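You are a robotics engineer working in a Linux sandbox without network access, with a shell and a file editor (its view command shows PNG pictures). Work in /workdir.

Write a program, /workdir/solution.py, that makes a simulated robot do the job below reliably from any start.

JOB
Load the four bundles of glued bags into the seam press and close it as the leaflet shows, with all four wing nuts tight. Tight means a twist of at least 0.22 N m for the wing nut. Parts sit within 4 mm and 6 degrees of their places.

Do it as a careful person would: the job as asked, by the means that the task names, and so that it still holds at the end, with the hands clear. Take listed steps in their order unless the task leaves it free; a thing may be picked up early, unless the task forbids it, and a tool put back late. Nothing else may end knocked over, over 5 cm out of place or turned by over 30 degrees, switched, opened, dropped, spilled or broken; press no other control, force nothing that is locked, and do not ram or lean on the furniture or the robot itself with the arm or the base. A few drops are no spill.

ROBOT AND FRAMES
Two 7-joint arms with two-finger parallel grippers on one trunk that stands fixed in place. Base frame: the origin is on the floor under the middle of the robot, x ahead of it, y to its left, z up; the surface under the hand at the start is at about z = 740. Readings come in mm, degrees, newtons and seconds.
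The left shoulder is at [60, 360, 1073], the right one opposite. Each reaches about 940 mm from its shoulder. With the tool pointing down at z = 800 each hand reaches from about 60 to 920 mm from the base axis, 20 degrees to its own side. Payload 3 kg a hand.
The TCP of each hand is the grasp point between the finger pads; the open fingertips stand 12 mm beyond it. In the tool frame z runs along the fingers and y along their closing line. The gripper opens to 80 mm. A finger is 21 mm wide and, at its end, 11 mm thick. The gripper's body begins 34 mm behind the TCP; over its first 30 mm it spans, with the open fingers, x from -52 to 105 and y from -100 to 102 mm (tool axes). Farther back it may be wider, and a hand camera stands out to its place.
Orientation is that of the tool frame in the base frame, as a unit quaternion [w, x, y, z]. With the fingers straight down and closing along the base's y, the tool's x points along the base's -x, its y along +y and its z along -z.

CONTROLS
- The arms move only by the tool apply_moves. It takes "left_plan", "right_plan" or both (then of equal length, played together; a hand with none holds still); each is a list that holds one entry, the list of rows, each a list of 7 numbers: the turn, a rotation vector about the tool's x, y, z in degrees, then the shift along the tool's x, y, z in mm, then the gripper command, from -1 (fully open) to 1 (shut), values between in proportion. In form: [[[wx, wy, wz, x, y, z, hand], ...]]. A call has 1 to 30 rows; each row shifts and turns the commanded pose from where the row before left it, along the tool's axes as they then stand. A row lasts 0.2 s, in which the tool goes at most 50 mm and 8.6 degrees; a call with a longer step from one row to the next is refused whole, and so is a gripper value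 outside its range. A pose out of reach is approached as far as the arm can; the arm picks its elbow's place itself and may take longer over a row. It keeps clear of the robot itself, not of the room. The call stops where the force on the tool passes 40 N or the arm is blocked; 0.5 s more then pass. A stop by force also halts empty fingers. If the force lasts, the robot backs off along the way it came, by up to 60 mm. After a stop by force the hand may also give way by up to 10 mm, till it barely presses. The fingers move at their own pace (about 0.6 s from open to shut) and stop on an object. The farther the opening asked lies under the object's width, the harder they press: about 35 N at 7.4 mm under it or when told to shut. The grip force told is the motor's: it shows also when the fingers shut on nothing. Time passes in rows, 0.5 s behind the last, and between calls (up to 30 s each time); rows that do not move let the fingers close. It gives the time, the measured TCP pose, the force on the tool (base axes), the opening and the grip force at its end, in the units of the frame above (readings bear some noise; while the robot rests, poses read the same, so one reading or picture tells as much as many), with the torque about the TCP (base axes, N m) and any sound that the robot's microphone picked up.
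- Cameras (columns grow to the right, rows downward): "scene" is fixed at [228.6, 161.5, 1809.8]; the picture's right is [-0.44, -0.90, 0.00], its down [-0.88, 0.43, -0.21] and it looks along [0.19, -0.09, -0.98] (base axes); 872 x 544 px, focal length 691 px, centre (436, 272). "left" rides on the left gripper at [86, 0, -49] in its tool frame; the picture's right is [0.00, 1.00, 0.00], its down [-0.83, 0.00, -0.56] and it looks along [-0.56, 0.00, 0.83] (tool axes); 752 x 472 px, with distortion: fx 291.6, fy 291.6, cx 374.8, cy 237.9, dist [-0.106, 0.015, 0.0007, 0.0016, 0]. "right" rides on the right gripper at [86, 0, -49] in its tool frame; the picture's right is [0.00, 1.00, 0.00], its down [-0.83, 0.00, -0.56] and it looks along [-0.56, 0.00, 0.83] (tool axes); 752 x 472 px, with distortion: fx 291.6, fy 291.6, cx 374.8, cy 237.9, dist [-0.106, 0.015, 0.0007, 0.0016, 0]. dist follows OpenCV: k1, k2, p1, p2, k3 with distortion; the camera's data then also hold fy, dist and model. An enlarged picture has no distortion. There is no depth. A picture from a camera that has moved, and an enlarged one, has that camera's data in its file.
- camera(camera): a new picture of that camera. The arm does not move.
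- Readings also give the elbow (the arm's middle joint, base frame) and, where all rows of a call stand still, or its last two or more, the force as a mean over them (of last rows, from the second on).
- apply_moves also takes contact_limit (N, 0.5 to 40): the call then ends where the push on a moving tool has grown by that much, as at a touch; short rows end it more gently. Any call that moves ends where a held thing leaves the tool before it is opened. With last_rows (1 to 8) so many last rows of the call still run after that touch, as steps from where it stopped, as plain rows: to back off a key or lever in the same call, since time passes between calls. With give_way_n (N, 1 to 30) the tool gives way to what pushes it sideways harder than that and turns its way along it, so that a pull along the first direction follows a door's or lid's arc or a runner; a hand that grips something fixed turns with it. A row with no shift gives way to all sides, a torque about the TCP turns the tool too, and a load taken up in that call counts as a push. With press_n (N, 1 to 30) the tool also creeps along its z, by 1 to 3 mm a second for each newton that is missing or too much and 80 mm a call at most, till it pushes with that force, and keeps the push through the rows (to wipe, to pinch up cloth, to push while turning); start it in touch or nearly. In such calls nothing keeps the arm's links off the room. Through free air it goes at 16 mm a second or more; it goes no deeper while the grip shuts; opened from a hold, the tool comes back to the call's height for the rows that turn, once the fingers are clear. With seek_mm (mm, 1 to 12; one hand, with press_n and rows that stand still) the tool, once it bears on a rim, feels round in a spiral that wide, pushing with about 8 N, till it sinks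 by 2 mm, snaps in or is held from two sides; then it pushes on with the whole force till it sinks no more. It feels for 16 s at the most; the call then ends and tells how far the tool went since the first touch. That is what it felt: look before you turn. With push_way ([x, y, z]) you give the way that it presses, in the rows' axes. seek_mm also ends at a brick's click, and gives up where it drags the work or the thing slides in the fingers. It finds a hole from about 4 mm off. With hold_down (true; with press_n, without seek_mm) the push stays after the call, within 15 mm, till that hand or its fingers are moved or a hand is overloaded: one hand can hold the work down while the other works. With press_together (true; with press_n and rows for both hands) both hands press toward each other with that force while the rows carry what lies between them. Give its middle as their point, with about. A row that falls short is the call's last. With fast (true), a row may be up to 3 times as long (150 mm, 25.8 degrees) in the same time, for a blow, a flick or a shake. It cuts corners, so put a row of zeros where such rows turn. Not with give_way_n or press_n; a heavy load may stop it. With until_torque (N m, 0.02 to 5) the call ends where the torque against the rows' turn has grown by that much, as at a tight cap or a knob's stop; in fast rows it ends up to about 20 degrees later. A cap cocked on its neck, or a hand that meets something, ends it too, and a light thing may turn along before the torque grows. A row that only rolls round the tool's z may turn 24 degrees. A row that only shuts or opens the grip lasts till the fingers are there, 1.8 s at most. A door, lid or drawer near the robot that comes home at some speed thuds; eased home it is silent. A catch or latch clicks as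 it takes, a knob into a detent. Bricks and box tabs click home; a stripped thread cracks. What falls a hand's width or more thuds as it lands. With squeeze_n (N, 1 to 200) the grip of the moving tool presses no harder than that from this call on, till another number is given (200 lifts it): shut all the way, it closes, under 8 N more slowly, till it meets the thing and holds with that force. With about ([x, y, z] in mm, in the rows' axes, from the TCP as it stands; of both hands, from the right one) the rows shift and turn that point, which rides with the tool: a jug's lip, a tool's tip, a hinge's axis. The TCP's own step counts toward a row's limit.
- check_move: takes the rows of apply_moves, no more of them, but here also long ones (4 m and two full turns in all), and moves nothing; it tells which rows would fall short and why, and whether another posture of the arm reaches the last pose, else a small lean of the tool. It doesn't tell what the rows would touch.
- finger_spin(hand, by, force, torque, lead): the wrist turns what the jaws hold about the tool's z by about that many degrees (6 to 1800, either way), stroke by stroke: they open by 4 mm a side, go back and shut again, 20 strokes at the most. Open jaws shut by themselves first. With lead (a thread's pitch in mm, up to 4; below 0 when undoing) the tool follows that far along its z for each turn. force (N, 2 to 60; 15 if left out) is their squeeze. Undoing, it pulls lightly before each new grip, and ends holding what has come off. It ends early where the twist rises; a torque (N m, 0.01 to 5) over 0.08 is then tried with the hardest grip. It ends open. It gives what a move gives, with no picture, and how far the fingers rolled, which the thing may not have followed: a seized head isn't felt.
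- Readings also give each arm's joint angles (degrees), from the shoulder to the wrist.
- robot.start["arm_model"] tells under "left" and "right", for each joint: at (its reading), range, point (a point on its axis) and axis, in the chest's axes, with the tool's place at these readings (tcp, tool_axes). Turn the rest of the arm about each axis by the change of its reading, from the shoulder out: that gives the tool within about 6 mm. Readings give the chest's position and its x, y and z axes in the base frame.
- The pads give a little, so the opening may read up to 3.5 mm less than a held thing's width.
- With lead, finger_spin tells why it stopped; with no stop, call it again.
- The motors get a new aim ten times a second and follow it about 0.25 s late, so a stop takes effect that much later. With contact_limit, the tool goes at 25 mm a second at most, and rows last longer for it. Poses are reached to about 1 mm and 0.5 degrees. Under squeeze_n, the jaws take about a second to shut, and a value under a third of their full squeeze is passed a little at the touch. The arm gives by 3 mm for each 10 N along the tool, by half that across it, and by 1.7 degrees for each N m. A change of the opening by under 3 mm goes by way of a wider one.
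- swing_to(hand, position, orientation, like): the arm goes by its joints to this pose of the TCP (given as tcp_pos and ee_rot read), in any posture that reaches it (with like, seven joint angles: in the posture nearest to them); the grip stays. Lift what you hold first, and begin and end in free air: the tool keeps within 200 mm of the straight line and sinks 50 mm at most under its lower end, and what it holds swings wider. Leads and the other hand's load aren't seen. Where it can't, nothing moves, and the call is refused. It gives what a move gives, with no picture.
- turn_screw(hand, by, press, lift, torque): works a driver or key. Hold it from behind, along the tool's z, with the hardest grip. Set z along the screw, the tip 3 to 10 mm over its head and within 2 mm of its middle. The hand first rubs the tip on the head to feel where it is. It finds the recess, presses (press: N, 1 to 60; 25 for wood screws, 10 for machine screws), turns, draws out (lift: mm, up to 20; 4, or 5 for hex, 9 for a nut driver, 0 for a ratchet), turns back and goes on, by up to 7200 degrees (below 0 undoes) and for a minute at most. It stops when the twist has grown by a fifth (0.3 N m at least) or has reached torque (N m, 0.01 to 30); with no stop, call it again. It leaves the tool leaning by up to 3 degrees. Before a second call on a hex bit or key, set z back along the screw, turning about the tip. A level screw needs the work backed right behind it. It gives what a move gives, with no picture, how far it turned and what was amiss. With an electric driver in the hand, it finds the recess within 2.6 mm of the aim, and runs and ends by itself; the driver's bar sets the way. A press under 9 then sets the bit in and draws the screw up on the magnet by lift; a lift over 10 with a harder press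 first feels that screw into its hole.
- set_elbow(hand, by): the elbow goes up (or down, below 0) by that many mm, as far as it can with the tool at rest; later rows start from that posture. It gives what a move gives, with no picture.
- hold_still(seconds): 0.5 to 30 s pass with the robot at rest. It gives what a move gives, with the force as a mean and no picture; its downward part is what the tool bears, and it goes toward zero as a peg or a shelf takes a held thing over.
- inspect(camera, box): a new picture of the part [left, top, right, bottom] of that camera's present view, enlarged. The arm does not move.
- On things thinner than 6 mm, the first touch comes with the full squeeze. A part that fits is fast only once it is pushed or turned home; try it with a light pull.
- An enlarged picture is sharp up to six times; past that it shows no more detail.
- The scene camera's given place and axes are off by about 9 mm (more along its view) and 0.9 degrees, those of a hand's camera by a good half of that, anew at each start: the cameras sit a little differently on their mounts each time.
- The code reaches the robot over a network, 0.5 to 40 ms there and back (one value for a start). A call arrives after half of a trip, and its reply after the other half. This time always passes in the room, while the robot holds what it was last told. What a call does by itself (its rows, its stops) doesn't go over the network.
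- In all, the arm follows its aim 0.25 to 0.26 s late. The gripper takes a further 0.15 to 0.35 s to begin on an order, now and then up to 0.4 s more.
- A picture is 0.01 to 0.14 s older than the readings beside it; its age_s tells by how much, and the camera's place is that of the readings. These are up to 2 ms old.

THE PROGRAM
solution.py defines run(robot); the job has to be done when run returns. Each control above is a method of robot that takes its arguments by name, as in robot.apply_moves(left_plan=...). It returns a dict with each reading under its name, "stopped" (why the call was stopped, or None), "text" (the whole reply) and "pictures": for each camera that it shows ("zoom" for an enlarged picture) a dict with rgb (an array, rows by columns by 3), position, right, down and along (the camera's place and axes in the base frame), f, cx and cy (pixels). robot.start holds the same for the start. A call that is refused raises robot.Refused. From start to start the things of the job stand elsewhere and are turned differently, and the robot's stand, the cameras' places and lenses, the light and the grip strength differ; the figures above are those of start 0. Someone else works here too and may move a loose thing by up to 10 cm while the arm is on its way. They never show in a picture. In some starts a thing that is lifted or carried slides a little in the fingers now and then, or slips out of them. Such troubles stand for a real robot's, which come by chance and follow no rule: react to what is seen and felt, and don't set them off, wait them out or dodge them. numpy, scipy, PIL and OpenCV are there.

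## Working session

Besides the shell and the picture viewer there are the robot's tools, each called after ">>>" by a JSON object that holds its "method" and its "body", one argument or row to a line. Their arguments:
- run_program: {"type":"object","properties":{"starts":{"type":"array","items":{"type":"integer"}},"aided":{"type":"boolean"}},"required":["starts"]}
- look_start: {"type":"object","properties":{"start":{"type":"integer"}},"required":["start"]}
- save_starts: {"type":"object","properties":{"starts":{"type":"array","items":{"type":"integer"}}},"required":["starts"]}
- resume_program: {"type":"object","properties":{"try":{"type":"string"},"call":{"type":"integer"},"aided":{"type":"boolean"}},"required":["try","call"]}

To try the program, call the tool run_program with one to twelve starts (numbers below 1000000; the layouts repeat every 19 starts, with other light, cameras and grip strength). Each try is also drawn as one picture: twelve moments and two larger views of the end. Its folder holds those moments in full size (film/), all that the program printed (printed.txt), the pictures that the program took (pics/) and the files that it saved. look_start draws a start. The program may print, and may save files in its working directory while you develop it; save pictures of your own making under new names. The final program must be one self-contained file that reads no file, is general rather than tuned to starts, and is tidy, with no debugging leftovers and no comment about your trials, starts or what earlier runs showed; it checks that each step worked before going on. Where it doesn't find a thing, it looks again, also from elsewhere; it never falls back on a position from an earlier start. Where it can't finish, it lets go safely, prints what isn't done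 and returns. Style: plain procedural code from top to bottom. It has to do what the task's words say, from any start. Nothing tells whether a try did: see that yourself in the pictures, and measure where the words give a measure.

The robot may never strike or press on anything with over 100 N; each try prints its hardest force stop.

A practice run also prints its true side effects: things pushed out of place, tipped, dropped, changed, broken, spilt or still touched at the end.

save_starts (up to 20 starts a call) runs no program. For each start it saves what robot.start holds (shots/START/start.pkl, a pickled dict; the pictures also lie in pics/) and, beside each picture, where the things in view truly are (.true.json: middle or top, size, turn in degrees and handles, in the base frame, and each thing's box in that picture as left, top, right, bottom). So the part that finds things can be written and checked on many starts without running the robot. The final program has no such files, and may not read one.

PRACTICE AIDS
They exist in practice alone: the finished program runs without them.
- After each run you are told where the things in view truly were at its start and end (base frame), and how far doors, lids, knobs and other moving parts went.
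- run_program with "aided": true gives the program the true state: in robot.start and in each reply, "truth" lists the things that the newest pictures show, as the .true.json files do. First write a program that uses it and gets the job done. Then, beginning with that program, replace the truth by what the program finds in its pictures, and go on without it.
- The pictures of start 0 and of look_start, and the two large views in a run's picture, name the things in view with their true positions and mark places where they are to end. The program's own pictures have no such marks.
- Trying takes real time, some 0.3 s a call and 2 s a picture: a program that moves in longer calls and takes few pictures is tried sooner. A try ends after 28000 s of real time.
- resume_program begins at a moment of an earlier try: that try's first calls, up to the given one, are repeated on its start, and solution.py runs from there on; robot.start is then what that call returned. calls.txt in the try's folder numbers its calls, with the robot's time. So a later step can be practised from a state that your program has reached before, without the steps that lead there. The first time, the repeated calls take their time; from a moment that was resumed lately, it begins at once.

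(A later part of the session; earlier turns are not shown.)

```bash
cd /workdir/dev; cat p3_find.py p4_plan.py
```

```text
# ---------------------------------------------------------------- finding things

COUNT = {'bed': 1, 'leaflet': 1, 'top board': 1, 'middle board': 1, 'clamp bar': 2, 'bundle': 4, 'wing nut': 4, 'washer': 4}
SMALL = ('washer', 'wing nut')
BOARDS = ('bed', 'middle board', 'top board')
WIDE = ('leaflet', 'top board', 'middle board')
# How a part may lie after a fall: its turns about x and y.
TOPPLED = {'washer': [(90, 0), (25, 0)], 'wing nut': [(90, 18), (90, 0), (90, -18), (120, 0), (30, 0), (0, 30)]}
TILTED = list(product((-30, -15, 0, 15, 30), (-24, -12, 0, 12, 24)))
# Colour beside the table's, in logarithms: (0 brightness, 1 red over green or 2 green over blue), least, most.
TINT = {'bed': (1, .02, 1), 'leaflet': (2, -1, .1), 'top board': (1, -1, -.17), 'middle board': (1, -.05, .2),
        'bundle': (0, 0, 2), 'clamp bar': (2, -1, -.02), 'wing nut': (2, .06, 2), 'washer': (0, -4, -.3)}
WORKTOP = np.array([[160., -520], [880, 640]])
VIEWS = [('left', 560, 260, 1230), ('right', 560, -220, 1230), ('left', 470, 90, 1180), ('right', 440, -90, 1180),
         ('left', 660, 150, 1200), ('right', 660, -110, 1200)]


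def bed():
    return state['things'][0]


def known():
    return [thing for thing in state['things'] if not thing['lost']]


def covers(but=None):
    return [(SHAPE[thing['name']], thing['pose']) for thing in known() if thing is not but]


def missing(name):
    return COUNT[name] - sum(thing['name'] == name for thing in known())


def on_table(pose):
    return abs(pose[2, 3] - TABLE) < 4.5 and lean_of(pose) < 2.5 and pose[2, 2] > 0


def shown(pic, name, pose, but=None):
    """The share of a thing in that pose that a picture can show."""
    points = put(pose, surface(name))
    seen = in_view(pic, points)
    for shape, other in covers(but):
        seen &= ~hidden(put(inv(other), points), put(inv(other), pic['camera'][:3, 3]), shape, -2)
    return seen.mean()


def grid(area, z, cell):
    x, y = np.meshgrid(*[np.arange(lo, hi, cell) for lo, hi in area.T], indexing='ij')
    return np.stack([x, y, np.full(x.shape, float(z))], 2)


def from_above(pic, image, points):
    """An image of the camera, laid out on a grid of points; and where the camera sees that grid."""
    uv = pixels(pic, put(inv(pic['camera']), points.reshape(-1, 3))).reshape(*points.shape[:2], 2)
    few = points[::3, ::3]
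    seen = in_view(pic, few.reshape(-1, 3)).reshape(few.shape[:2]).astype(np.uint8)
    return sample(image, uv), cv2.resize(seen, points.shape[1::-1], interpolation=cv2.INTER_NEAREST) > 0


def tints(rgb):
    return np.log(rgb + 10.) @ np.array([[0, 1, 0], [1, -1, 1], [0, 0, -1]])


def colour(pic, points):
    points = points[in_view(pic, points)]
    if not len(points):
        return np.full(3, np.nan)
    return tints(np.median(sample(pic['rgb'], pixels(pic, put(inv(pic['camera']), points))[None])[0], 0))


def table_colour(pic):
    return colour(pic, grid(np.array([[260, -400], [760, 500]]), TABLE, 10).reshape(-1, 3))


def has_colour(pic, name, pose):
    channel, least, most = TINT[name]
    return least < (colour(pic, put(pose, surface(name) * [.85, .85, 1])) - table_colour(pic))[channel] < most


def peaks(score, apart_by, count):
    found = np.argwhere(score == cv2.dilate(score, np.ones((apart_by, apart_by))))
    return found[np.argsort(-score[tuple(found.T)].astype(float))[:count]]


def edge_maps(pic, points):
    """How clearly an edge runs in each of eight directions, if what the picture shows lies on that grid."""
    image, seen = from_above(pic, soft(pic), points)
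    gx, gy = cv2.Sobel(image, -1, 0, 1) / 8, cv2.Sobel(image, -1, 1, 0) / 8
    xx, xy, yy = [np.einsum('ijk,ijk->ij', a, b) for a, b in ((gx, gx), (gx, gy), (gy, gy))]
    across = [np.sqrt(np.abs(xx * np.sin(a) ** 2 - xy * np.sin(2 * a) + yy * np.cos(a) ** 2)) for a in np.arange(8) * np.pi / 8]
    maps = [np.where(seen, np.maximum(across[k] - across[k - 4], 0) / (across[k] + .04), .2) for k in range(8)]
    return [(255 * cv2.GaussianBlur(m, (0, 0), .7)).astype(np.uint8) for m in maps]


def guesses(pic, area, cell, name, rests, count):
    """The likeliest poses of a thing in an area, by sliding and turning its outline over the picture's edges."""
    found, maps = [], {}
    margin = int(np.linalg.norm(surface(name), axis=1).max() / cell) + 2
    nx, ny = grid(area, 0, cell).shape[:2]
    for rest in rests:
        eye = put(inv(rest), [0, 0, 1e4])
        points, along = outline(SHAPE[name], eye, 1.5 * cell)
        seen = ~hidden(points, eye, SHAPE[name], -.2) & (np.abs(along @ rest[2, :3]) < .9) & (put(rest, points)[:, 2] < rest[2, 3] + 112)
        some = slice(None, None, 1 + seen.sum() // 130)
        points, along = put(rest, points[seen][some]), along[seen][some] @ rest[:3, :3].T
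        heights = 2.5 * cell * np.rint(points[:, 2] / cell / 2.5)
        for z in set(heights) - set(maps):
            maps[z] = edge_maps(pic, grid(area + cell * margin * np.array([[-1], [1]]), z, cell))
        step = np.degrees(2 * cell / np.linalg.norm(points[:, :2], axis=1).max())
        best, best_yaw = np.zeros((nx, ny), np.uint16), np.zeros((nx, ny))
        for yaw in np.arange(-20, 20, step) if name == 'leaflet' else np.arange(0, 360 if lean_of(rest) > 1 else 180, step):
            cells = np.rint(points @ turn('z', yaw).T / cell).astype(int) + margin
            ways = np.rint((np.degrees(np.arctan2(along[:, 1], along[:, 0])) + yaw) / 22.5).astype(int) % 8
            score = np.zeros((nx, ny), np.uint16)
            for (i, j, _), z, way in zip(cells, heights, ways):
                score += maps[z][way][i:i + nx, j:j + ny]
            best_yaw[score > best] = yaw
            best = np.maximum(best, score)
        found += [(best[i, j] / len(points), flat((*(area[0] + cell * np.array([i, j])), 0), best_yaw[i, j]) @ rest)
                  for i, j in peaks(best, 15, count)]
    return [pose for _, pose in sorted(found, key=lambda pair: -pair[0])[:count]]


def resting(name, z, about_x=0., about_y=0.):
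    """The pose of a thing, leaning so, that has its middle over the origin and its lowest point at that height."""
    R = turn('y', about_y) @ turn('x', about_x)
    points = surface(name) @ R.T
    return frame(np.r_[-(points.max(0) + points.min(0))[:2] / 2, z - points[:, 2].min()], R)


def middle(name, pose):
    return put(pose, (surface(name).min(0) + surface(name).max(0)) / 2)


def blobs(pic, area, name, count):
    """Where a picture shows spots of a small part's size and colour: their places on the table or on other things."""
    points = grid(area, TABLE + 10, 1.5)
    image, seen = from_above(pic, pic['rgb'], points)
    light, red, yellow = np.moveaxis(tints(image) - table_colour(pic), 2, 0).astype(np.float32)
    like = np.clip(yellow - 2 * np.abs(red - .08), 0, .6) if name == 'wing nut' else np.clip(-light - 2 * np.maximum(yellow, 0), 0, 1.2) / 2
    score = np.where(seen, cv2.GaussianBlur(like, (0, 0), 3) - cv2.GaussianBlur(like, (0, 0), 10), 0)
    tops, eye, found = obstacles(known(), pic['camera'], None, np.inf), pic['camera'][:3, 3], []
    for i, j in peaks(score, 15, count):
        ray = points[i, j] + np.arange(120, -1, -2)[:, None] * (eye - points[i, j]) / (eye[2] - TABLE - 10)
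        floor = np.array([tops[near, 2].max(initial=TABLE) for near in cKDTree(tops[:, :2]).query_ball_point(ray[:, :2], 4)])
        k = np.argmax(ray[:, 2] <= floor + 10.01)
        if score[i, j] > .05:
            found.append(np.r_[ray[k, :2], floor[k]])
    return found


def taken(name, pose):
    """Whether a thing in that pose would lie where a known thing is."""
    for thing in known():
        solid = surface(thing['name'])
        inside = put(inv(thing['pose']) @ pose, surface(name) * [.8, .8, .6] + [0, 0, 1])
        top = SHAPE[thing['name']][0][2][2] if thing['name'] not in SMALL else solid[:, 2].max()
        if ((inside > np.r_[solid.min(0)[:2], -300]) & (inside < np.r_[solid.max(0)[:2], top + 1])).all(1).mean() > .2:
            return True
    return False


def best_fit(pic, name, poses, sigma):
    fits = [fit(pic, SHAPE[name], pose, sigma, covers()) for pose in poses]
    log('    spot', name, [round(float(q), 2) for _, q in fits], max(fits, key=lambda pair: pair[1])[0][:3, 3], lean_of(max(fits, key=lambda pair: pair[1])[0]))  # DEV
    return max(fits, key=lambda pair: pair[1])


def around(point, reach):
    return point[:2] + reach * np.array([[-1.], [1]])


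def enlarged(pic, name, pose):
    return look(pic['hand'], middle(name, pose), 130 if name in SMALL else 3 * np.ptp(surface(name)[:, :2]))


def believable(pic, name, pose, quality):
    return (quality > (.68 if name in SMALL else .78) and shown(pic, name, pose) > .6
            and has_colour(pic, name, pose) and not taken(name, pose))


def note(name, pose):
    """Enter a thing that was found, in the place of the nearest lost one of its kind."""
    lost = [thing for thing in state['things'] if thing['name'] == name and thing['lost']]
    if not lost:
        lost = [dict(name=name, pose=pose, loaded=name == 'bed')]
        state['things'] += lost
    min(lost, key=lambda thing: apart(thing['pose'], pose)).update(pose=pose if name == 'leaflet' else lying(pose), lost=False)


def spot_small(pic, area, name):
    """Likely poses of washers or nuts in a picture, each fitted in an enlarged one."""
    tries = missing(name) + 3
    for point in blobs(pic, area, name, 12):
        upright = shifted(resting(name, 0), point)
        if tries and not taken(name, upright):
            tries -= 1
            zoom = enlarged(pic, name, upright)
            pose, quality = best_fit(zoom, name, guesses(zoom, around(point, 14), .6, name, [resting(name, point[2])], 2), [1, 1, 1.5, 1.5, 1.5, 1.5])
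            if quality < .75 and state['started']:
                rests = [resting(name, point[2], *lean) for lean in TOPPLED[name]]
                pose, quality = best_fit(zoom, name, [pose] + guesses(zoom, around(point, 14), .6, name, rests, 5), [1, 1, 1.5, 6, 6, 6])
            yield pose, quality


def spot_large(pic, area, name, fallen):
    """Likely poses of a larger thing that lies flat on the table or, if it has fallen, on other things."""
    tries = missing(name) + 2
    heights = TABLE + np.arange(0, 115 if fallen else 1, 14)
    rests = [frame((0, 0, z), turn('y', -60 * (name == 'leaflet'))) for z in heights]
    for pose in guesses(pic, area, 2.5, name, rests, 12 * len(rests)):
        if tries and not taken(name, pose) and has_colour(pic, name, pose):
            tries -= 1
            zoom = enlarged(pic, name, pose)
            pose, quality = best_fit(zoom, name, [pose], [3, 3, 4, 1, 1, 2])
            if fallen and quality < .85:
                rests = [resting(name, z, *lean) for z in heights for lean in TILTED]
                pose, quality = best_fit(zoom, name, [pose] + guesses(zoom, around(middle(name, pose), 40), 2.5, name, rests, 6), [3, 3, 6, 5, 4, 2])
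            yield pose, quality


def spot(pic, name, doubtful, near=None):
    """Note the missing things of a kind that a picture shows; those not flat on the table go to the doubtful."""
    points = grid(WORKTOP if near is None else around(near, 150), TABLE, 10).reshape(-1, 3)
    points = points[in_view(pic, points), :2]
    if len(points) < 200 or not missing(name):
        return
    area = np.array([points.min(0), points.max(0)])
    for pose, quality in spot_small(pic, area, name) if name in SMALL else spot_large(pic, area, name, near is not None):
        if believable(pic, name, pose, quality):
            note(name, pose) if on_table(pose) or name == 'leaflet' else doubtful.append((name, pose))
        if not missing(name):
            break


def lying(pose):
    return level(pose) if lean_of(pose) < 2.5 and pose[2, 2] > 0 else pose


def move_press(board, pose):
    """Move the press, with all that is in it, so that one of its boards has that pose."""
    change = level(pose) @ inv(board['pose'])
    change[2, 3] = np.clip(bed()['pose'][2, 3] + change[2, 3], TABLE - 3, TABLE + 3) - bed()['pose'][2, 3]
    for thing in state['things']:
        if thing['loaded']:
            thing['pose'] = level(change @ thing['pose'])


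def rise(hand, z=TABLE + 210):
    if tool(hand)[2, 3] < z - 10:
        go(hand, up(tool(hand), z - tool(hand)[2, 3]))


def park(hand):
    """Take a hand aside, to where its camera watches the press."""
    p = np.array([560, 340 * SIDE[hand], 1230])
    x, y, _ = (bed()['pose'][:3, 3] if state['things'] else [0, 0, 0]) - p
    if np.linalg.norm(tool(hand)[:3, 3] - p) > 20:
        rise(hand)
        swing(hand, tool_at(p, np.degrees(np.arctan2(y, x))))


def overview(hand, *point):
    if apart(tool(OTHER[hand]), frame(point)) < 420 or tool(OTHER[hand])[2, 3] < 1150:
        park(OTHER[hand])
    rise(hand)
    swing(hand, tool_at(point, 0, 20))
    return look(hand)


def is_board(thing):
    return thing['loaded'] and thing['name'] in BOARDS


def top_board():
    """The uppermost board that is in the press so far."""
    return max(filter(is_board, state['things']), key=lambda thing: thing['pose'][2, 3])


def fit_press(pic, sigma, more=()):
    """The bed's pose in a picture, from the bed and the boards on it taken as one body."""
    shape = [(kind, *[v + [0, 0, (board['pose'] - bed()['pose'])[2, 3]] if np.ndim(v) else v for v in sizes])
             for board in filter(is_board, state['things']) for kind, *sizes in SHAPE[board['name']]]
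    others = [(SHAPE[thing['name']], thing['pose']) for thing in known() if not is_board(thing)]
    pose, quality = fit_well(pic, shape, bed()['pose'], sigma, others + list(more))
    log('    press', pic['hand'], untwist(inv(bed()['pose']) @ pose), quality)  # DEV
    return pose, quality


def find_press(pic):
    """Find the press anew; tells whether the picture shows it."""
    old, board = bed()['pose'], top_board()
    height = board['pose'][2, 3] - old[2, 3]
    for again in (False, True):
        for pose in guesses(pic, around(old[:3, 3], 130), 2.5, board['name'], [flat((0, 0, old[2, 3] + height), 0)], 3) if again else [old]:
            move_press(bed(), flat((*pose[:2, 3], old[2, 3]), nearest(yaw_of(pose), yaw_of(old), 180)))
            pose, quality = fit_press(look(pic['hand'], put(bed()['pose'], [0, 0, 50]), 420), [3, 3, 1.5, .3, .3, 1.5])
            move_press(bed(), pose if quality > .7 else old)
            if quality > .7:
                return True
    return False


def check_places(pics):
    """Measure the loose things anew; one that these pictures should show and don't is lost."""
    for thing in state['things']:
        name = thing['name']
        pic = max(pics[-1:] if name in WIDE else pics, key=lambda pic: round(shown(pic, name, thing['pose'], thing), 1))
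        if not thing['loaded'] and name != 'leaflet' and shown(pic, name, thing['pose'], thing) > .75:
            thing['lost'] = True
            pose, quality = fit(pic, SHAPE[name], thing['pose'], [1.5, 1.5, 1, .3, .3, 1], covers())
            if quality < .8:
                pose, quality = best_fit(enlarged(pic, name, thing['pose']), name, [thing['pose']], [2, 2, 1.5, 1, 1, 2])
            if believable(pic, name, pose, quality) and on_table(pose) == on_table(thing['pose']):
                thing.update(pose=lying(pose), lost=False)


def survey():
    """Find the press and all loose things, from one place after the other till none is missing."""
    press_found, doubtful = False, []
    for k, (hand, x, y, z) in enumerate(VIEWS):
        wide = overview(hand, x, y, z)
        press_found = press_found or find_press(wide)
        pics = [look(hand, [near, y + 25 * SIDE[hand], TABLE], 760) for near in (x - 180, x + 100)] + [wide]
        check_places(pics)
        for name, pose in doubtful:
            if missing(name) and shown(wide, name, pose) > .6:
                pose, quality = best_fit(enlarged(wide, name, pose), name, [pose], [3, 3, 3, 3, 3, 3])
                if believable(wide, name, pose, quality):
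                    note(name, pose)
        for name in COUNT:
            for pic in pics[-1:] if name in WIDE else pics[:-1]:
                spot(pic, name, doubtful)
        for thing in state['things']:
            if thing['lost'] and thing['name'] not in SMALL:
                spot(look(hand, thing['pose'][:3, 3], 650), thing['name'], doubtful, thing['pose'][:3, 3])
        log('  survey', hand, {name: missing(name) for name in COUNT if missing(name)}, len(doubtful))  # DEV
        if k and press_found and not any(map(missing, COUNT)):
            break


def calibrate(hand):
    """Find how a hand's camera sits on its mount, from five views of the bed."""
    park(OTHER[hand])
    centre, views = put(bed()['pose'], [0, 0, 45]), []
    for yaw, tilt in ((0, 30), (-20, 0), (-85, 0), (-150, 0), (-75, 25)):
        swing(hand, aimed_at(centre, 330, yaw * SIDE[hand], tilt, -6))
        pic = look(hand, centre, 400)
        pose, quality = fit(pic, SHAPE['bed'], bed()['pose'], [8, 8, 6, .7, .7, 1.5])
        told = frame(pic['position'], np.array([pic['right'], pic['down'], pic['along']]).T)
        log('    cal', untwist(inv(bed()['pose']) @ pose), quality)  # DEV
        if quality > .7:
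            views.append((pic['tool'] @ twist(untwist(inv(pic['tool']) @ told @ inv(MOUNT)) / 2), inv(pic['camera']) @ pose))

    def miss(x):
        errors = [untwist(inv(G) @ flat(x[6:9], x[9]) @ inv(C) @ inv(MOUNT @ twist(x[:6]))) for G, C in views]
        return np.r_[np.ravel(errors / np.array([.5, .5, .5, .1, .1, .1])), x[:3] / 4, x[3:6] / .5, x[8] - TABLE]
    x = least_squares(miss, np.r_[np.zeros(6), bed()['pose'][:3, 3], yaw_of(bed()['pose'])], loss='soft_l1', f_scale=2).x
    log('mount', hand, x)  # DEV
    state['mount'][hand] = MOUNT @ twist(x[:6])
    move_press(bed(), flat(x[6:9], x[9]))


def get_ready():
    state.update(things=[], started=False)
    for hand in SIDE:
        rise(hand, TABLE + 330)
    for view in VIEWS:
        if missing('bed'):
            spot(overview(*view), 'bed', [])
    for hand in SIDE:
        calibrate(hand)
    survey()
    state['started'] = True
    state['table'] = cv2.convexHull(obstacles(state['things'], np.eye(4), None, np.inf)[:, :2].astype(np.float32))



# ---------------------------------------------------------------- choosing grips

# For each part: (width between the fingers, heights of the fingertips, shifts along the part, turns of the hand).
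GRIPS = {
    'bundle': [(55, (12,), (8, 0, 20, 32, 50), (0, 180))],
    'middle board': [(16, (7.5,), (0, -15, 15, -30, 30, -45, 45), (0, 180))],
    'top board': [(16, (14.5,), (0, -15, 15, -30, 30, -45, 45), (0, 180))],
    'clamp bar': [(24, (2.5, 5, 7.5), (-24, 24, -33, 33, -12, 12, 0, -45, 45, -60, 60), (0, 180))],
    'washer': [(22, (2, 4.5), (0,), range(0, 360, 15))],
    'wing nut': [(42, (9,), (0,), (90, 270)), (16.6, (2, 5), (0,), (0, 180, 20, 200, -20, 160))],
}
ROOM = 3


def grips(name, tilts=(0,)):
    """All ways to hold a part: the tool's pose in the part's frame, the width, and how awkward it is."""
    for kind, (width, tips, shifts, turns) in enumerate(GRIPS[name]):
        for tip, shift, spin, tilt in product(tips, shifts, turns, tilts):
            height = tip + 10.5 * np.sin(np.radians(abs(tilt))) + TIP * np.cos(np.radians(tilt))
            yield (flat((0, 0, 0), spin) @ tool_at((-shift, 0, height), 0, tilt), width,
                   1.5 * kind + .7 * (tip - tips[0]) + .3 * shifts.index(shift) + .12 * abs(tilt))


def room(G, width, points):
    """The least gap between the hand, on its way down to the pose G, and the table or these points."""
    x, y, z = put(inv(G), points).T
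    outside = np.abs(y) - width / 2
    gaps = [np.maximum.reduce([np.abs(x) - 10.5, outside - 12.5, -outside, z - TIP + 8 * (z > TIP)]),
            np.maximum.reduce([np.abs(x) - 15, outside - 24, -outside, z + 6.5])]
    for _, lo, hi in HAND:
        gaps.append(np.maximum.reduce([lo[0] - x, x - hi[0], np.abs(y) - hi[1], z - hi[2] + 4]) - 3)
        gaps.append(put(G, list(product((lo[0], hi[0]), (lo[1], hi[1]), (hi[2],))))[:, 2] - TABLE)
    return np.concatenate(gaps).min()


def strain(hand, G):
    """How near the arm comes to its limits on the way down to G; infinite where it can't go."""
    r = radius(hand, G[:3, 3] - 207 * G[:3, 2])
    wrist = abs(tool_yaw(hand, G) - easy_yaw(hand, G[:3, 3]))
    if not 308 < r < 778 or wrist > 150 or lean_of(G) > 55 or G[2, 2] > 0:
        return np.inf
    return (max(0, 350 - r) + max(0, r - 720)) / 25 + (wrist / 110) ** 4


def ways_to_pick(part, things, tilts=(0,)):
    """The grips with which a hand can get at a part, the best first."""
    points, ways = obstacles(things, part['pose'], part), []
    for rel, width, awkward in grips(part['name'], tilts):
        G = part['pose'] @ rel
        hands = [hand for hand in SIDE if strain(hand, G) < np.inf]
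        gap = room(G, width, points) if hands else 0
        if gap >= ROOM:
            awkward += 8 * sum(np.abs(untwist(inv(G) @ old) / [1.5, 1.5, .5, 2, 2, 6]).max() < 7 for old in state['blocked'])
            ways += [dict(part=part, hand=hand, rel=rel, width=width, opening=width + min(gap, 10),
                          cost=awkward + strain(hand, G) + .15 * max(0, 10 - gap) ** 2) for hand in hands]
    return sorted(ways, key=lambda way: way['cost'])


def way_to_put(way, place, points, least):
    """The way of picking, completed by the best turn of the part at a place; None if there is none."""
    spins = range(0, 360, 15) if way['part']['name'] in ('washer', 'wing nut') else (0, 180)
    start, options = way['part']['pose'] @ way['rel'], []
    for spin in spins:
        G = place @ flat((0, 0, 0), spin) @ way['rel']
        swivel = abs(tool_yaw(way['hand'], G) - tool_yaw(way['hand'], start))
        options.append((strain(way['hand'], G) + swivel / 120, spin, G))
    for cost, spin, G in sorted(options, key=lambda option: option[0]):
        if cost < np.inf and room(G, way['width'] + 4, points) >= least:
            return dict(way, spin=flat((0, 0, 0), spin), cost=way['cost'] + cost)


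def way_to_load(part, place, things):
    """The best way to take a part straight to its place in the press; None if there is none."""
    points = obstacles([thing for thing in things if thing['loaded']], place, within=170)
    best = None
    for way in ways_to_pick(part, things):
        if best and way['cost'] >= best['cost']:
            break
        way = way_to_put(way, place, points, .5)
        if way and (not best or way['cost'] < best['cost']):
            best = way
    return best


def way_to_shift(part, things, works, ways=None):
    """A way to set a part down on a free spot of the table where works(part) holds; None if there is none."""
    ways = ways or ways_to_pick(part, things, (0, -12, 12, -24, 24, 36))
    ways = [way for way in ways if way['cost'] < ways[0]['cost'] + 5][:40]
    others = cKDTree(obstacles(things, part['pose'], part, np.inf)[:, :2])
    body = surface(part['name'])[::3]
    spots = [flat((x, y, TABLE), yaw) for x in range(240, 800, 20) for y in range(-500, 500, 20)
             for yaw in yaw_of(part['pose']) + np.array([0, -45, 45, 90])
             if cv2.pointPolygonTest(state['table'], (x, y), True) > 45]
    for spot in sorted(spots, key=lambda spot: apart(spot, part['pose']) + .4 * abs(nearest(yaw_of(spot) - yaw_of(part['pose']), 0))):
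        if ways and others.query(put(spot, body)[:, :2], distance_upper_bound=28)[0].min() == np.inf:
            points = obstacles(things, spot, part)
            if works(dict(part, pose=spot)):
                for way in ways:
                    G = spot @ way['rel']
                    if strain(way['hand'], G) < 3 and room(G, way['width'] + 6, points) >= 6:
                        return dict(way, spot=spot)
```

```bash
cd /workdir/dev; cat p5_job.py; cat show.py
```

```text
# ---------------------------------------------------------------- picking and placing

CARRY = 135
HOPS = [(0, 0)] + [(r * np.cos(a), r * np.sin(a)) for r, n in ((1, 6), (2, 12)) for a in np.arange(n) * 2 * np.pi / n]


class Setback(Exception):
    """A step went wrong in a way that a new look and another try may mend."""


def refit(pic, thing, sigma, more=(), but=None):
    """The pose of a thing in a picture, where the other things and more shapes may hide parts of it."""
    sigma = np.array(sigma, float)
    if thing['name'] == 'washer':
        sigma[5] = .01
    pose, quality = fit_well(pic, SHAPE[thing['name']], thing['pose'], sigma, covers(but or thing) + list(more))
    log('    fit', pic['hand'], thing['name'], untwist(inv(thing['pose']) @ pose), quality)  # DEV
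    return pose, quality


def hand_shape(hand):
    return [(HAND + finger_shape(reading(hand, 'opening')), tool(hand))]


def close_look(hand, part):
    return look(hand, middle(part['name'], part['pose']), 100) if part['name'] in SMALL else look(hand)


def back(G, distance):
    return G @ frame((0, 0, -distance))


def refresh_press(pic):
    pose, quality = fit_press(pic, [3, 3, 1, .2, .2, 1])
    if quality > .75 and in_view(pic, put(bed()['pose'], surface('bed'))).mean() > .5:
        move_press(bed(), pose)


def refresh_neighbours(pic, part):
    """Measure anew the press and the loose things round a part, so that the gaps between them are known."""
    for thing in [bed()] + loose_parts():
        points = put(thing['pose'], surface(thing['name']))
        distance = np.linalg.norm(points[:, :2] - part['pose'][:2, 3], axis=1).min()
        if thing is bed() and distance < 130:
            refresh_press(pic)
        elif thing is not part and distance < 70:
            pose, quality = refit(pic, thing, [3, 3, 1, .2, .2, 1])
            if quality > .75 and in_view(pic, points).mean() > .5:
                thing['pose'] = lying(pose)


def sight(hand, part, sigma, pic=None):
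    pose, quality = refit(pic or close_look(hand, part), part, sigma)
    if quality < .62:
        raise Setback('is not where it was seen')
    part['pose'] = lying(pose)


def hover(way):
    hand, G = way['hand'], back(way['part']['pose'] @ way['rel'], 120)
    park(OTHER[hand])
    rise(hand)
    swing(hand, up(G, 80))
    state['grip'][hand] = 1 - way['opening'] / 40
    go(hand, G)


def reach(way, again=False):
    """Bring the open fingers round a part, guided by the hand's camera."""
    hand, part, rel = way['hand'], way['part'], way['rel']
    log('FETCH', part['name'], hand, part['pose'][:3, 3], 'rel', rel[:3, 3], tool_yaw(hand, part['pose'] @ rel), lean_of(rel), 'open', way['opening'], 'cost', way['cost'])  # DEV
    go(hand, back(part['pose'] @ rel, 120)) if again else hover(way)
    pic = look(hand)
    refresh_neighbours(pic, part)
    sight(hand, part, [4, 4, 1.5, .3, .3, 3], None if part['name'] in SMALL else pic)
    gap = room(part['pose'] @ rel, way['width'], obstacles(state['things'], part['pose'], part))
    log('  gap', gap)  # DEV
    if gap < ROOM - 1:
        state['blocked'].append(part['pose'] @ rel)
        return False
    state['grip'][hand] = 1 - (way['width'] + np.clip(gap, ROOM, 10)) / 40
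    blocked = glide(hand, back(part['pose'] @ rel, 26), pace=.12, limit=8)
    if not blocked:
        sight(hand, part, [1, 1, .7, .1, .1, 1])
        G = part['pose'] @ rel
        blocked = glide(hand, back(G, 21), G, pace=.08, limit=6) and (inv(tool(hand)) @ G)[2, 3] > 2.5
    if blocked:
        log('  blocked', untwist(inv(tool(hand)) @ part['pose'] @ rel), ft(hand))  # DEV
        state['blocked'].append(part['pose'] @ rel)
        raise Setback('could not be reached: the hand touched something')
    return True


def grip(way):
    opening = open_to(way['hand'], 0)
    log('  opening', opening, ft(way['hand']))  # DEV
    if not way['width'] - 4 < opening < way['width'] + 2:
        raise Setback('was not gripped')
    way.update(held=inv(way['rel']), origin=tool(way['hand']))


def fetch(way):
    """Grip a part and lift it; tells whether there was room for the hand."""
    hand, part = way['hand'], way['part']
    if not reach(way):
        return False
    grip(way)
    carry(way, back(tool(hand), 25), up(back(tool(hand), 25), max(TABLE + CARRY - part['pose'][2, 3] - 22, 40)))
    return True


def holding(way):
    return 'held' in way and state['grip'][way['hand']] > .9 and reading(way['hand'], 'opening') > way['width'] - 4


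def check_hold(way):
    way['part']['pose'] = tool(way['hand']) @ way['held']
    if not holding(way):
        raise Setback('slipped out of the fingers')


def carry(way, *goals):
    stopped = go(way['hand'], *goals, pace=.6)['stopped']
    check_hold(way)
    if stopped:
        raise Setback('met something on its way')


def measure_hold(way, pic=None):
    """See how the part sits between the fingers."""
    part = way['part']
    check_hold(way)
    pic = pic or close_look(way['hand'], part)
    across = np.abs(way['held'][1, :3]) if part['name'] != 'washer' else np.zeros(3)
    sigma = np.r_[2 - 1.6 * across, .5 + 1.5 * across] if part['name'] != 'washer' else np.array([1.5, 1.5, 2, 1.5, 1.5, .01])
    pose, quality = max((fit_well(pic, SHAPE[part['name']], part['pose'], sigma * [1, 1, 1, k, k, k]) for k in (.5, 3)), key=lambda pair: pair[1])
    log('    in hand', untwist(inv(part['pose']) @ pose), quality)  # DEV
    if quality < .55:
        raise Setback('has shifted in the fingers')
    way['held'], part['pose'] = inv(pic['tool']) @ pose, pose


def lower(way, depth, limit=4, **options):
    """Lower a held part that far, or till a second touch confirms the first; gives the way that is left."""
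    hand = way['hand']
    z = tool(hand)[2, 3] - depth
    for _ in range(2):
        touched = glide(hand, up(tool(hand), z - tool(hand)[2, 3]), pace=.07, limit=limit, **options)
        check_hold(way)
        if not touched:
            break
    log('  left', tool(hand)[2, 3] - z)  # DEV
    return tool(hand)[2, 3] - z


def over(way, place, height):
    """The tool's pose that holds the part over a place in the press, its underside that high above the bed's."""
    return bed()['pose'] @ up(place, height - place[2, 3]) @ way['spin'] @ inv(way['held'])


def let_go(way, gap=5):
    hand = way['hand']
    state['grip'][hand] = 1 - (way['width'] + gap) / 40
    glide(hand, back(tool(hand), 1))
    open_to(hand, way['width'] + gap)
    glide(hand, back(tool(hand), 30), pace=.2)


def set_down(way, G):
    """Take a held part to the table, where the tool's pose G puts it."""
    hand = way['hand']
    high = max(TABLE + CARRY + 25, tool(hand)[2, 3])
    carry(way, up(tool(hand), high - tool(hand)[2, 3]), up(back(G, 25), high - back(G, 25)[2, 3]), back(G, 25), back(G, 12))
    lower(way, 18)
    let_go(way)


def shift(way):
    if fetch(way):
        measure_hold(way)
        set_down(way, way['spot'] @ inv(way['held']))
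        way['part']['pose'] = flat(np.r_[way['part']['pose'][:2, 3], TABLE], yaw_of(way['part']['pose']))


def seat(way, place, **options):
    """Lower a part onto what lies under its place, and let go."""
    check_hold(way)
    if lower(way, way['part']['pose'][2, 3] - bed()['pose'][2, 3] - place[2, 3] + 5, **options) > 9.5:
        raise Setback('does not go down to its place')
    let_go(way)


def lay_bundle(way, place):
    hand = way['hand']
    carry(way, over(way, place, CARRY))
    carry(way, over(way, place, place[2, 3] + 28))
    pic = look(hand)
    measure_hold(way, pic)
    under = top_board()
    pose, quality = refit(pic, under, [2, 2, 1, .1, .1, .4])
    if quality < .6:
        raise Setback('was not put in: the press is not where it was seen')
    move_press(under, pose)
    glide(hand, over(way, place, place[2, 3] + 20), pace=.1)
    seat(way, place)


def thread_on(way, place, hop):
    """Lower a part onto its studs, trying a little to each side where it meets their tops."""
    hand = way['hand']
    glide(hand, over(way, place, STUD_TOP + 4), pace=.15)
    top, last = tool(hand)[2, 3] - 4, np.zeros(2)
    for offset in hop * np.array(HOPS):
        if (offset != last).any():
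            glide(hand, shifted(tool(hand), np.r_[offset - last, 3]), pace=.1)
        last = offset
        touched = glide(hand, up(tool(hand), top - 8 - tool(hand)[2, 3]), pace=.04, limit=3)
        log('  hop', offset, touched, tool(hand)[2, 3] - top, ft(hand))  # DEV
        check_hold(way)
        if not touched or tool(hand)[2, 3] < top - 4:
            return seat(way, place, limit=5, give_way=2)
    raise Setback('does not go onto the studs')


def lay_board(way, place):
    """The other hand's camera, which stays at rest, sees first the press and then the board held over it."""
    hand, part = way['hand'], way['part']
    pic = look(OTHER[hand], put(bed()['pose'], [0, 0, 55]), 380)
    seen_bed, bed_quality = fit_press(pic, [3, 3, 1, .2, .2, .5], hand_shape(hand))
    carry(way, over(way, place, CARRY))
    measure_hold(way)
    carry(way, over(way, place, STUD_TOP + 12))
    pic = look(OTHER[hand], put(bed()['pose'], [0, 0, STUD_TOP + 15]), 340)
    seen_part, part_quality = refit(pic, part, [3, 3, 1, .3, .3, .5], hand_shape(hand))
    if min(bed_quality, part_quality) < .7:
        raise Setback('was not put in: the press is not where it was seen')
    move_press(bed(), level(part['pose']) @ inv(level(seen_part)) @ level(seen_bed))
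    thread_on(way, place, 1.6)


def lay_bar(way, place):
    hand = way['hand']
    outward = 35 * np.sign(place[0, 3]) * bed()['pose'][:3, 0]
    carry(way, shifted(over(way, place, CARRY), outward))
    carry(way, shifted(over(way, place, STUD_TOP + 15), outward))
    pic = look(hand)
    measure_hold(way, pic)
    studs = [piece for b in (-1, 1) for piece in stud(place[0, 3], STUD_Y * b, place[2, 3])]
    pose, quality = fit(pic, studs, bed()['pose'], [2, 2, 1, .1, .1, .3], covers(bed()))
    log('    studs', untwist(inv(bed()['pose']) @ pose), quality)  # DEV
    if quality < .55:
        raise Setback('was not put in: the studs are not where they were seen')
    move_press(bed(), pose)
    glide(hand, over(way, place, STUD_TOP + 8), pace=.2)
    thread_on(way, place, 1.5)


def aim_at_stud(way, place):
    """Bring a washer or nut close over its stud, guided by a picture that shows both."""
    hand, part = way['hand'], way['part']
    measure_hold(way)
    carry(way, over(way, place, CARRY + 15))
    pose, quality = fit_press(look(hand), [3, 3, 1, .1, .1, .5])
    if quality > .7:
        move_press(bed(), pose)
    glide(hand, over(way, place, STUD_TOP + 15), pace=.2)
    check_hold(way)
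    foot = bed()['pose'] @ flat((*place[:2, 3], 0), 0)
    pic = look(hand, put(foot, [0, 0, STUD_TOP + 5]), 90)
    measure_hold(way, pic)
    seen, quality = fit_well(pic, stud(0, 0, place[2, 3] + 1), foot, [2, 2, 1, .03, .03, .01], [(SHAPE[part['name']], part['pose'])])
    log('    stud', tool(hand)[:3, :3].T @ (seen - foot)[:3, 3], quality)  # DEV
    if quality < .58:
        raise Setback('was not put in: the stud is not where it was seen')
    move_press(bed(), shifted(bed()['pose'], put(seen, [0, 0, STUD_TOP]) - put(foot, [0, 0, STUD_TOP])))
    glide(hand, over(way, place, STUD_TOP + 4), pace=.15)


def seek(way):
    """Feel round for the stud, and push the part onto it."""
    play(way['hand'], [np.zeros(6)] * 5, press_n=8, seek_mm=4)
    check_hold(way)


def lay_washer(way, place):
    hand = way['hand']
    aim_at_stud(way, place)
    top = tool(hand)[2, 3] - 4
    if glide(hand, up(tool(hand), -12), pace=.04, limit=3):
        log('  touch', tool(hand)[2, 3] - top)  # DEV
        seek(way)
    if tool(hand)[2, 3] > top - 5:
        raise Setback('does not go onto its stud')
    seat(way, place, limit=5, give_way=2)


def wrist(hand, G):
    return tool_yaw(hand, G) - easy_yaw(hand, G[:3, 3])


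def roll(hand, degrees, step, axis=(0, 0, 1), **options):
    """Turn the tool clockwise, as seen from above, in rows of that many degrees; tells whether it was stopped."""
    n = int(abs(degrees) / step) + 1
    return bool(play(hand, [np.r_[np.multiply(axis, degrees / n), 0, 0, 0]] * n + [np.zeros(6)] * 2, **options)['stopped'])


def start_thread(way):
    """Turn a nut on the top of its stud till a light pull shows that the thread has taken."""
    hand, nut = way['hand'], way['part']
    seek(way)
    roll(hand, wrist(hand, tool(hand)) + 135, 8, -way['held'][:3, 2], about=way['held'][:3, 3].tolist(), press_n=4, until_torque=.15)
    check_hold(way)
    nut['pose'] = level(nut['pose'])
    log('  turned', nut['pose'][2, 3] - bed()['pose'][2, 3], wrist(hand, tool(hand)), ft(hand))  # DEV
    if nut['pose'][2, 3] > bed()['pose'][2, 3] + STUD_TOP + 1 or not glide(hand, up(tool(hand), 6), pace=.03, limit=7):
        raise Setback('did not take the thread')
    nut['loaded'] = True
    let_go(way, 10)


def lay_nut(way, place):
    hand = way['hand']
    way['spin'] = way['spin'] @ flat((0, 0, 0), 135 - wrist(hand, over(way, place, STUD_TOP)))
    aim_at_stud(way, place)
    top = tool(hand)[2, 3] - 4  # DEV
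    if not glide(hand, up(tool(hand), -12), pace=.03, limit=3):
        raise Setback('missed its stud')
    log('  touch', tool(hand)[2, 3] - top, ft(hand))  # DEV
    start_thread(way)


def sits(name, pose, place):
    """Whether a part in that pose lies flat at a place in the press; one that is down on its studs can't be far off."""
    off = inv(bed()['pose'] @ place) @ pose
    askew = 0 if name in SMALL else abs(nearest(yaw_of(off), 0, 180))
    return (np.linalg.norm(off[:2, 3]) < (3.6 if name == 'bundle' else 8) and abs(off[2, 3]) < 3.6
            and lean_of(off) < (1.2 if name in STACK else 5) and askew < 4)


def check_seat(hand, part, place):
    """Look from above whether a part lies at its place."""
    name, before, under = part['name'], part['pose'], top_board()
    go(hand, up(tool(hand), max(TABLE + place[2, 3] + 80, TABLE + 165) - tool(hand)[2, 3]))
    part['pose'] = bed()['pose'] @ place
    pic = close_look(hand, part)
    if name == 'bundle':
        pose, quality = refit(pic, under, [2, 2, 1, .1, .1, .5])
        if quality > .7:
            move_press(under, pose)
    pose, quality = refit(pic, part, [2, 2, 2, 1, 1, 1])
    part['loaded'] = quality > .6 and sits(name, pose, place)
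    part['pose'] = bed()['pose'] @ place if part['loaded'] else pose if quality > .6 else before
    if part['loaded'] and is_board(part):
        refresh_press(pic)
    return part['loaded']


def put_back(way):
    """Set a held part down where it was taken or, if that was not on the table, on a free spot."""
    hand, part = way['hand'], way['part']
    if glide(hand, up(tool(hand), max(TABLE + CARRY - part['pose'][2, 3], 1)), pace=.1, limit=15, give_way=4):
        raise Setback('is stuck')
    free = None
    if not on_table(way['origin'] @ inv(way['rel'])):
        free = way_to_shift(part, state['things'], lambda moved: easy_to_take(part, moved), [way])
    set_down(way, free['spot'] @ inv(way['held']) if free else way['origin'])


def recover(way, trouble):
    """Put back what the hand still holds, and look at everything anew."""
    hand, part = way['hand'], way['part']
    print(f"The {part['name']} {trouble}; looking again.")
    state['setbacks'] = state.get('setbacks', 0) + 1  # DEV
    if holding(way):
        try:
            put_back(way)
        except Setback:
            pass
    open_to(hand, max(way['opening'], reading(hand, 'opening')))
    go(hand, back(tool(hand), 30), pace=.4)
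    if state['setbacks'] > MAX_SETBACKS: raise KeyboardInterrupt  # DEV
    part['lost'] = not part['loaded']
    survey()


def attempt(action, way, *arguments):
    try:
        return action(way, *arguments)
    except Setback as trouble:
        recover(way, trouble)
        return False


def easy_to_take(part, moved, most=3):
    """Whether a part, moved so, can be picked with ease when its turn comes."""
    things = [thing for thing in state['things'] if thing is not part]
    if part['name'] not in STACK:
        things = [thing for thing in things if thing['name'] not in STACK]
        things += [dict(name=name, pose=bed()['pose'] @ place) for name, place, _ in STEPS if name in STACK]
    return any(way['cost'] < most for way in ways_to_pick(moved, things))


def move_aside(parts):
    """Take the first of these parts that a hand can get at to a better spot; tells whether there was one."""
    for part in parts:
        way = way_to_shift(part, state['things'], lambda moved: easy_to_take(part, moved))
        if way:
            attempt(shift, way)
            return True
    return False


def clear_round_press():
    """Move aside the small parts that the hands could not get at once the press stands loaded."""
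    for _ in range(12):
        if not move_aside(part for part in loose_parts() if part['name'] not in STACK and not easy_to_take(part, part, 6)):
            break


def choose_first_pocket():
    """Turn the bed's frame so that the first bundle goes in on the side away from the nearest clamp bar."""
    sides = [(inv(bed()['pose']) @ part['pose'])[1, 3] for part in loose_parts() if part['name'] == 'clamp bar']
    if min(sides, key=abs, default=0) > 0:
        bed()['pose'] = bed()['pose'] @ flat((0, 0, 0), 180)


def loose_parts():
    return [thing for thing in known() if not thing['loaded'] and thing['name'] != 'leaflet']


def put_in(way, place, lay):
    hand, part = way['hand'], way['part']
    if apart(part['pose'], bed()['pose'] @ place) < 6:
        if part['name'] == 'wing nut' and lean_of(part['pose']) < 10 and reach(way):
            grip(way)
            start_thread(way)
            return True
        hover(way)
        if check_seat(hand, part, place @ way['spin']):
            return True
    if not fetch(way):
        return False
    lay(way, place)
    if not part['loaded'] and not check_seat(hand, part, place @ way['spin']):
        raise Setback('does not lie at its place')
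    return True


def load(name, place, lay):
    """Put a part of that kind at a place in the press; a part that has fallen onto something is taken first."""
    for _ in range(12):
        parts = [part for part in loose_parts() if part['name'] == name]
        astray = [part for part in loose_parts() if not on_table(part['pose'])]
        ways = [way_to_load(part, bed()['pose'] @ place, state['things']) for part in astray or parts if part['name'] == name]
        way = min(filter(None, ways), key=lambda way: way['cost'], default=None)
        if way and way['cost'] < 20:
            if attempt(put_in, way, place, lay):
                return True
        elif not move_aside(astray or parts):
            survey()
    return False


# ---------------------------------------------------------------- tightening

PITCH = 1.25
# The grips on a nut that is on its stud: width between the fingers, height of the fingertips, turn of the hand.
ACROSS_TIPS, ON_HUB = (42, 9, 90), (16.6, 4, 0)
CLEAR_OF_WINGS = 52


def aim_at_nut(way, kind):
    """See how a nut's wings stand, and choose the grip that leaves the wrist the longest turn."""
    hand, nut = way['hand'], way['part']
    width, tip, spin = kind
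    p = nut['pose'][:3, 3]
    way.update(width=width, rel=inv(nut['pose']) @ tool_at(p + [0, 0, tip + TIP], easy_yaw(hand, p) + 30))
    hover(way)
    pic = close_look(hand, nut)
    poses = guesses(pic, around(p, 6), .6, 'wing nut', [resting('wing nut', p[2])], 2)
    pose, quality = max((refit(pic, dict(nut, pose=pose), [1.5, 1.5, 2, .3, .3, 3], but=nut) for pose in poses + [nut['pose']]), key=lambda pair: pair[1])
    if quality < .62:
        raise Setback('is not seen on its stud')
    nut['pose'] = level(pose)
    rels = [flat((0, 0, 0), spin + half) @ tool_at((0, 0, tip + TIP), 0) for half in (0, 180)]
    way['rel'] = min(rels, key=lambda rel: abs(wrist(hand, nut['pose'] @ rel) - 30))


def screw(way, kind, step, torque, most):
    """Turn a nut down in half turns, by most(nut) mm at the most; gives the angle if the twist rose by that torque."""
    hand, nut = way['hand'], way['part']
    aim_at_nut(way, kind)
    if not reach(way, again=True):
        raise Setback('has no room round it')
    start, left, turned = tool(hand), most(nut) / PITCH * 360, 0
    while True:
        opening = open_to(hand, 0)
        if not way['width'] - 4 < opening < way['width'] + 7:
            raise Setback('was not gripped')
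        before = wrist(hand, tool(hand))
        stopped = roll(hand, before + 110, step, until_torque=torque, give_way_n=30)
        turned += before - wrist(hand, tool(hand))
        goal = up(start, -turned / 360 * PITCH)
        log('  stroke', (tool(hand) - goal)[:3, 3], turned, stopped, ft(hand), opening, reading(hand, 'opening'))  # DEV
        nut['pose'] = flat(nut['pose'][:3, 3] * [1, 1, 0] + [0, 0, goal[2, 3] - way['rel'][2, 3]], yaw_of(tool(hand) @ inv(way['rel'])))
        if stopped or turned > left - 90:
            let_go(way, CLEAR_OF_WINGS - way['width'])
            return turned if stopped else None
        open_to(hand, CLEAR_OF_WINGS)
        shift = tool(hand)[:3, :3].T @ (goal - tool(hand))[:3, 3]
        play(hand, [np.r_[0, 0, 0, .7 * shift]] + [[0, 0, -22.5, 0, 0, 0]] * 8 + [np.zeros(6)] * 2, give_way_n=30)


def turn_nut(nut, *how):
    hand = min(SIDE, key=lambda hand: abs(radius(hand, nut['pose'][:3, 3]) - 520))
    return attempt(screw, dict(part=nut, hand=hand, opening=CLEAR_OF_WINGS, cost=0), *how) or None


def over_washer(nut):
    return nut['pose'][2, 3] - bed()['pose'][2, 3] - STEPS[-1][1][2, 3]


def tighten(nuts):
    """Run the nuts down evenly and tighten them crosswise, till each holds against the twist; gives those that don't."""
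    for nut in nuts:
        turn_nut(nut, ACROSS_TIPS, 23, .15, lambda nut: over_washer(nut) - 1.5)
    checkpoint(17)  # DEV
    loose = nuts
    for _ in range(5):
        loose = [nut for nut in loose if not turn_nut(nut, ACROSS_TIPS, 6, .15, lambda nut: 1.5 * PITCH)]
    checkpoint(18)  # DEV
    for rounds in range(6):
        loose = [nut for nut in nuts if (turn_nut(nut, ON_HUB, 1.5, .35, lambda nut: PITCH) or 360) > 60]
        if rounds and not loose:
            break
    return loose


STACK = ('bundle', 'middle board', 'top board')
STEPS = ([('bundle', flat((0, POCKET_Y * side, 24), 0), lay_bundle) for side in (1, -1)]
         + [('middle board', flat((0, 0, 42), 0), lay_board)]
         + [('bundle', flat((0, POCKET_Y * side, 48), 0), lay_bundle) for side in (1, -1)]
         + [('top board', flat((0, 0, 66), 0), lay_board)]
         + [('clamp bar', flat((STUD_X * end, 0, 78), 90), lay_bar) for end in (1, -1)]
         + [('washer', flat((STUD_X * a, STUD_Y * b, 90), 0), lay_washer) for a, b in CORNERS]
         + [('wing nut', flat((STUD_X * a, STUD_Y * b, 99), 0), lay_nut) for a, b in CORNERS])


def main():
    if 'things' not in state:
        get_ready()
        choose_first_pocket()
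    for k, (name, place, lay) in enumerate(STEPS):
        if k < state.get('step', 0): continue  # DEV
        checkpoint(k)  # DEV
        if k < 3:
            clear_round_press()
        if not load(name, place, lay):
            print('Not done:', name)
            return
    checkpoint(16)  # DEV
    nuts = [min((thing for thing in known() if thing['name'] == name), key=lambda thing: apart(thing['pose'], bed()['pose'] @ place))
            for name, place, _ in STEPS[-4:]]
    print('loose', len(tighten(nuts)))
    for hand in SIDE:
        park(hand)


def run(robot):
    begin(robot)
    restore()  # DEV
    try:
        main()
    except KeyboardInterrupt:  # DEV
        print('ABORT')  # DEV
    finally:
        dump()
import sys,pickle,glob,cv2,numpy as np
def folder(run):
    r,_,st=str(run).partition('.')
    return glob.glob(f'/workdir/runs/{int(r):03d}_'+(f'start{st}' if st else '*'))[0]
def load(run):
    d=folder(run)
    P=pickle.load(open(d+'/pics.pkl','rb'))
    for p in P: p['rgb']=cv2.imdecode(p['png'],1)
    return P
def draw(p,marks=True,k=1):
    im=cv2.resize(p['rgb'],None,fx=k,fy=k,interpolation=cv2.INTER_CUBIC)[:,:,::-1].copy()
    for uv,good in (p.get('marks',[]) if marks else []):
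        for u,g in zip(uv,good):
            u=np.rint((u+.5)*k-.5).astype(int)
            cv2.circle(im,(int(u[0]),int(u[1])),1 if k>1 else 0,(255,255,0) if g else (0,0,255),-1)
            if k==1 and 0<=u[1]<im.shape[0] and 0<=u[0]<im.shape[1]-1: im[u[1],u[0]+1]=(255,255,0) if g else (0,0,255)
    cv2.putText(im,str(p.get('call','')),(5,20),0,.7,(255,0,255),2)
    return im
def sheet(ims,n=2,name='/workdir/pics/a.png',scale=1):
    h,w=ims[0].shape[:2]
    ims=[cv2.resize(i,(int(w*scale),int(h*scale)),interpolation=cv2.INTER_AREA) for i in ims]
    n=min(n,len(ims))
    while len(ims)%n: ims.append(ims[0]*0)
    cv2.imwrite(name,np.vstack([np.hstack(ims[i:i+n]) for i in range(0,len(ims),n)]))
if __name__=='__main__':
    P=load(sys.argv[1]); print([p['call'] for p in P])
    a=[x for x in sys.argv[2:] if x!='n']
    sel=[p for p in P if not a or any((int(x.split('-')[0])<=p['call']<=int(x.split('-')[-1])) for x in a)]
    n=len(sel)
    sheet([draw(p,'n' not in sys.argv) for p in sel],2 if n<=6 else 3 if n<=12 else 4,scale=1 if n<=4 else .85 if n<=6 else .66 if n<=12 else .5)
```

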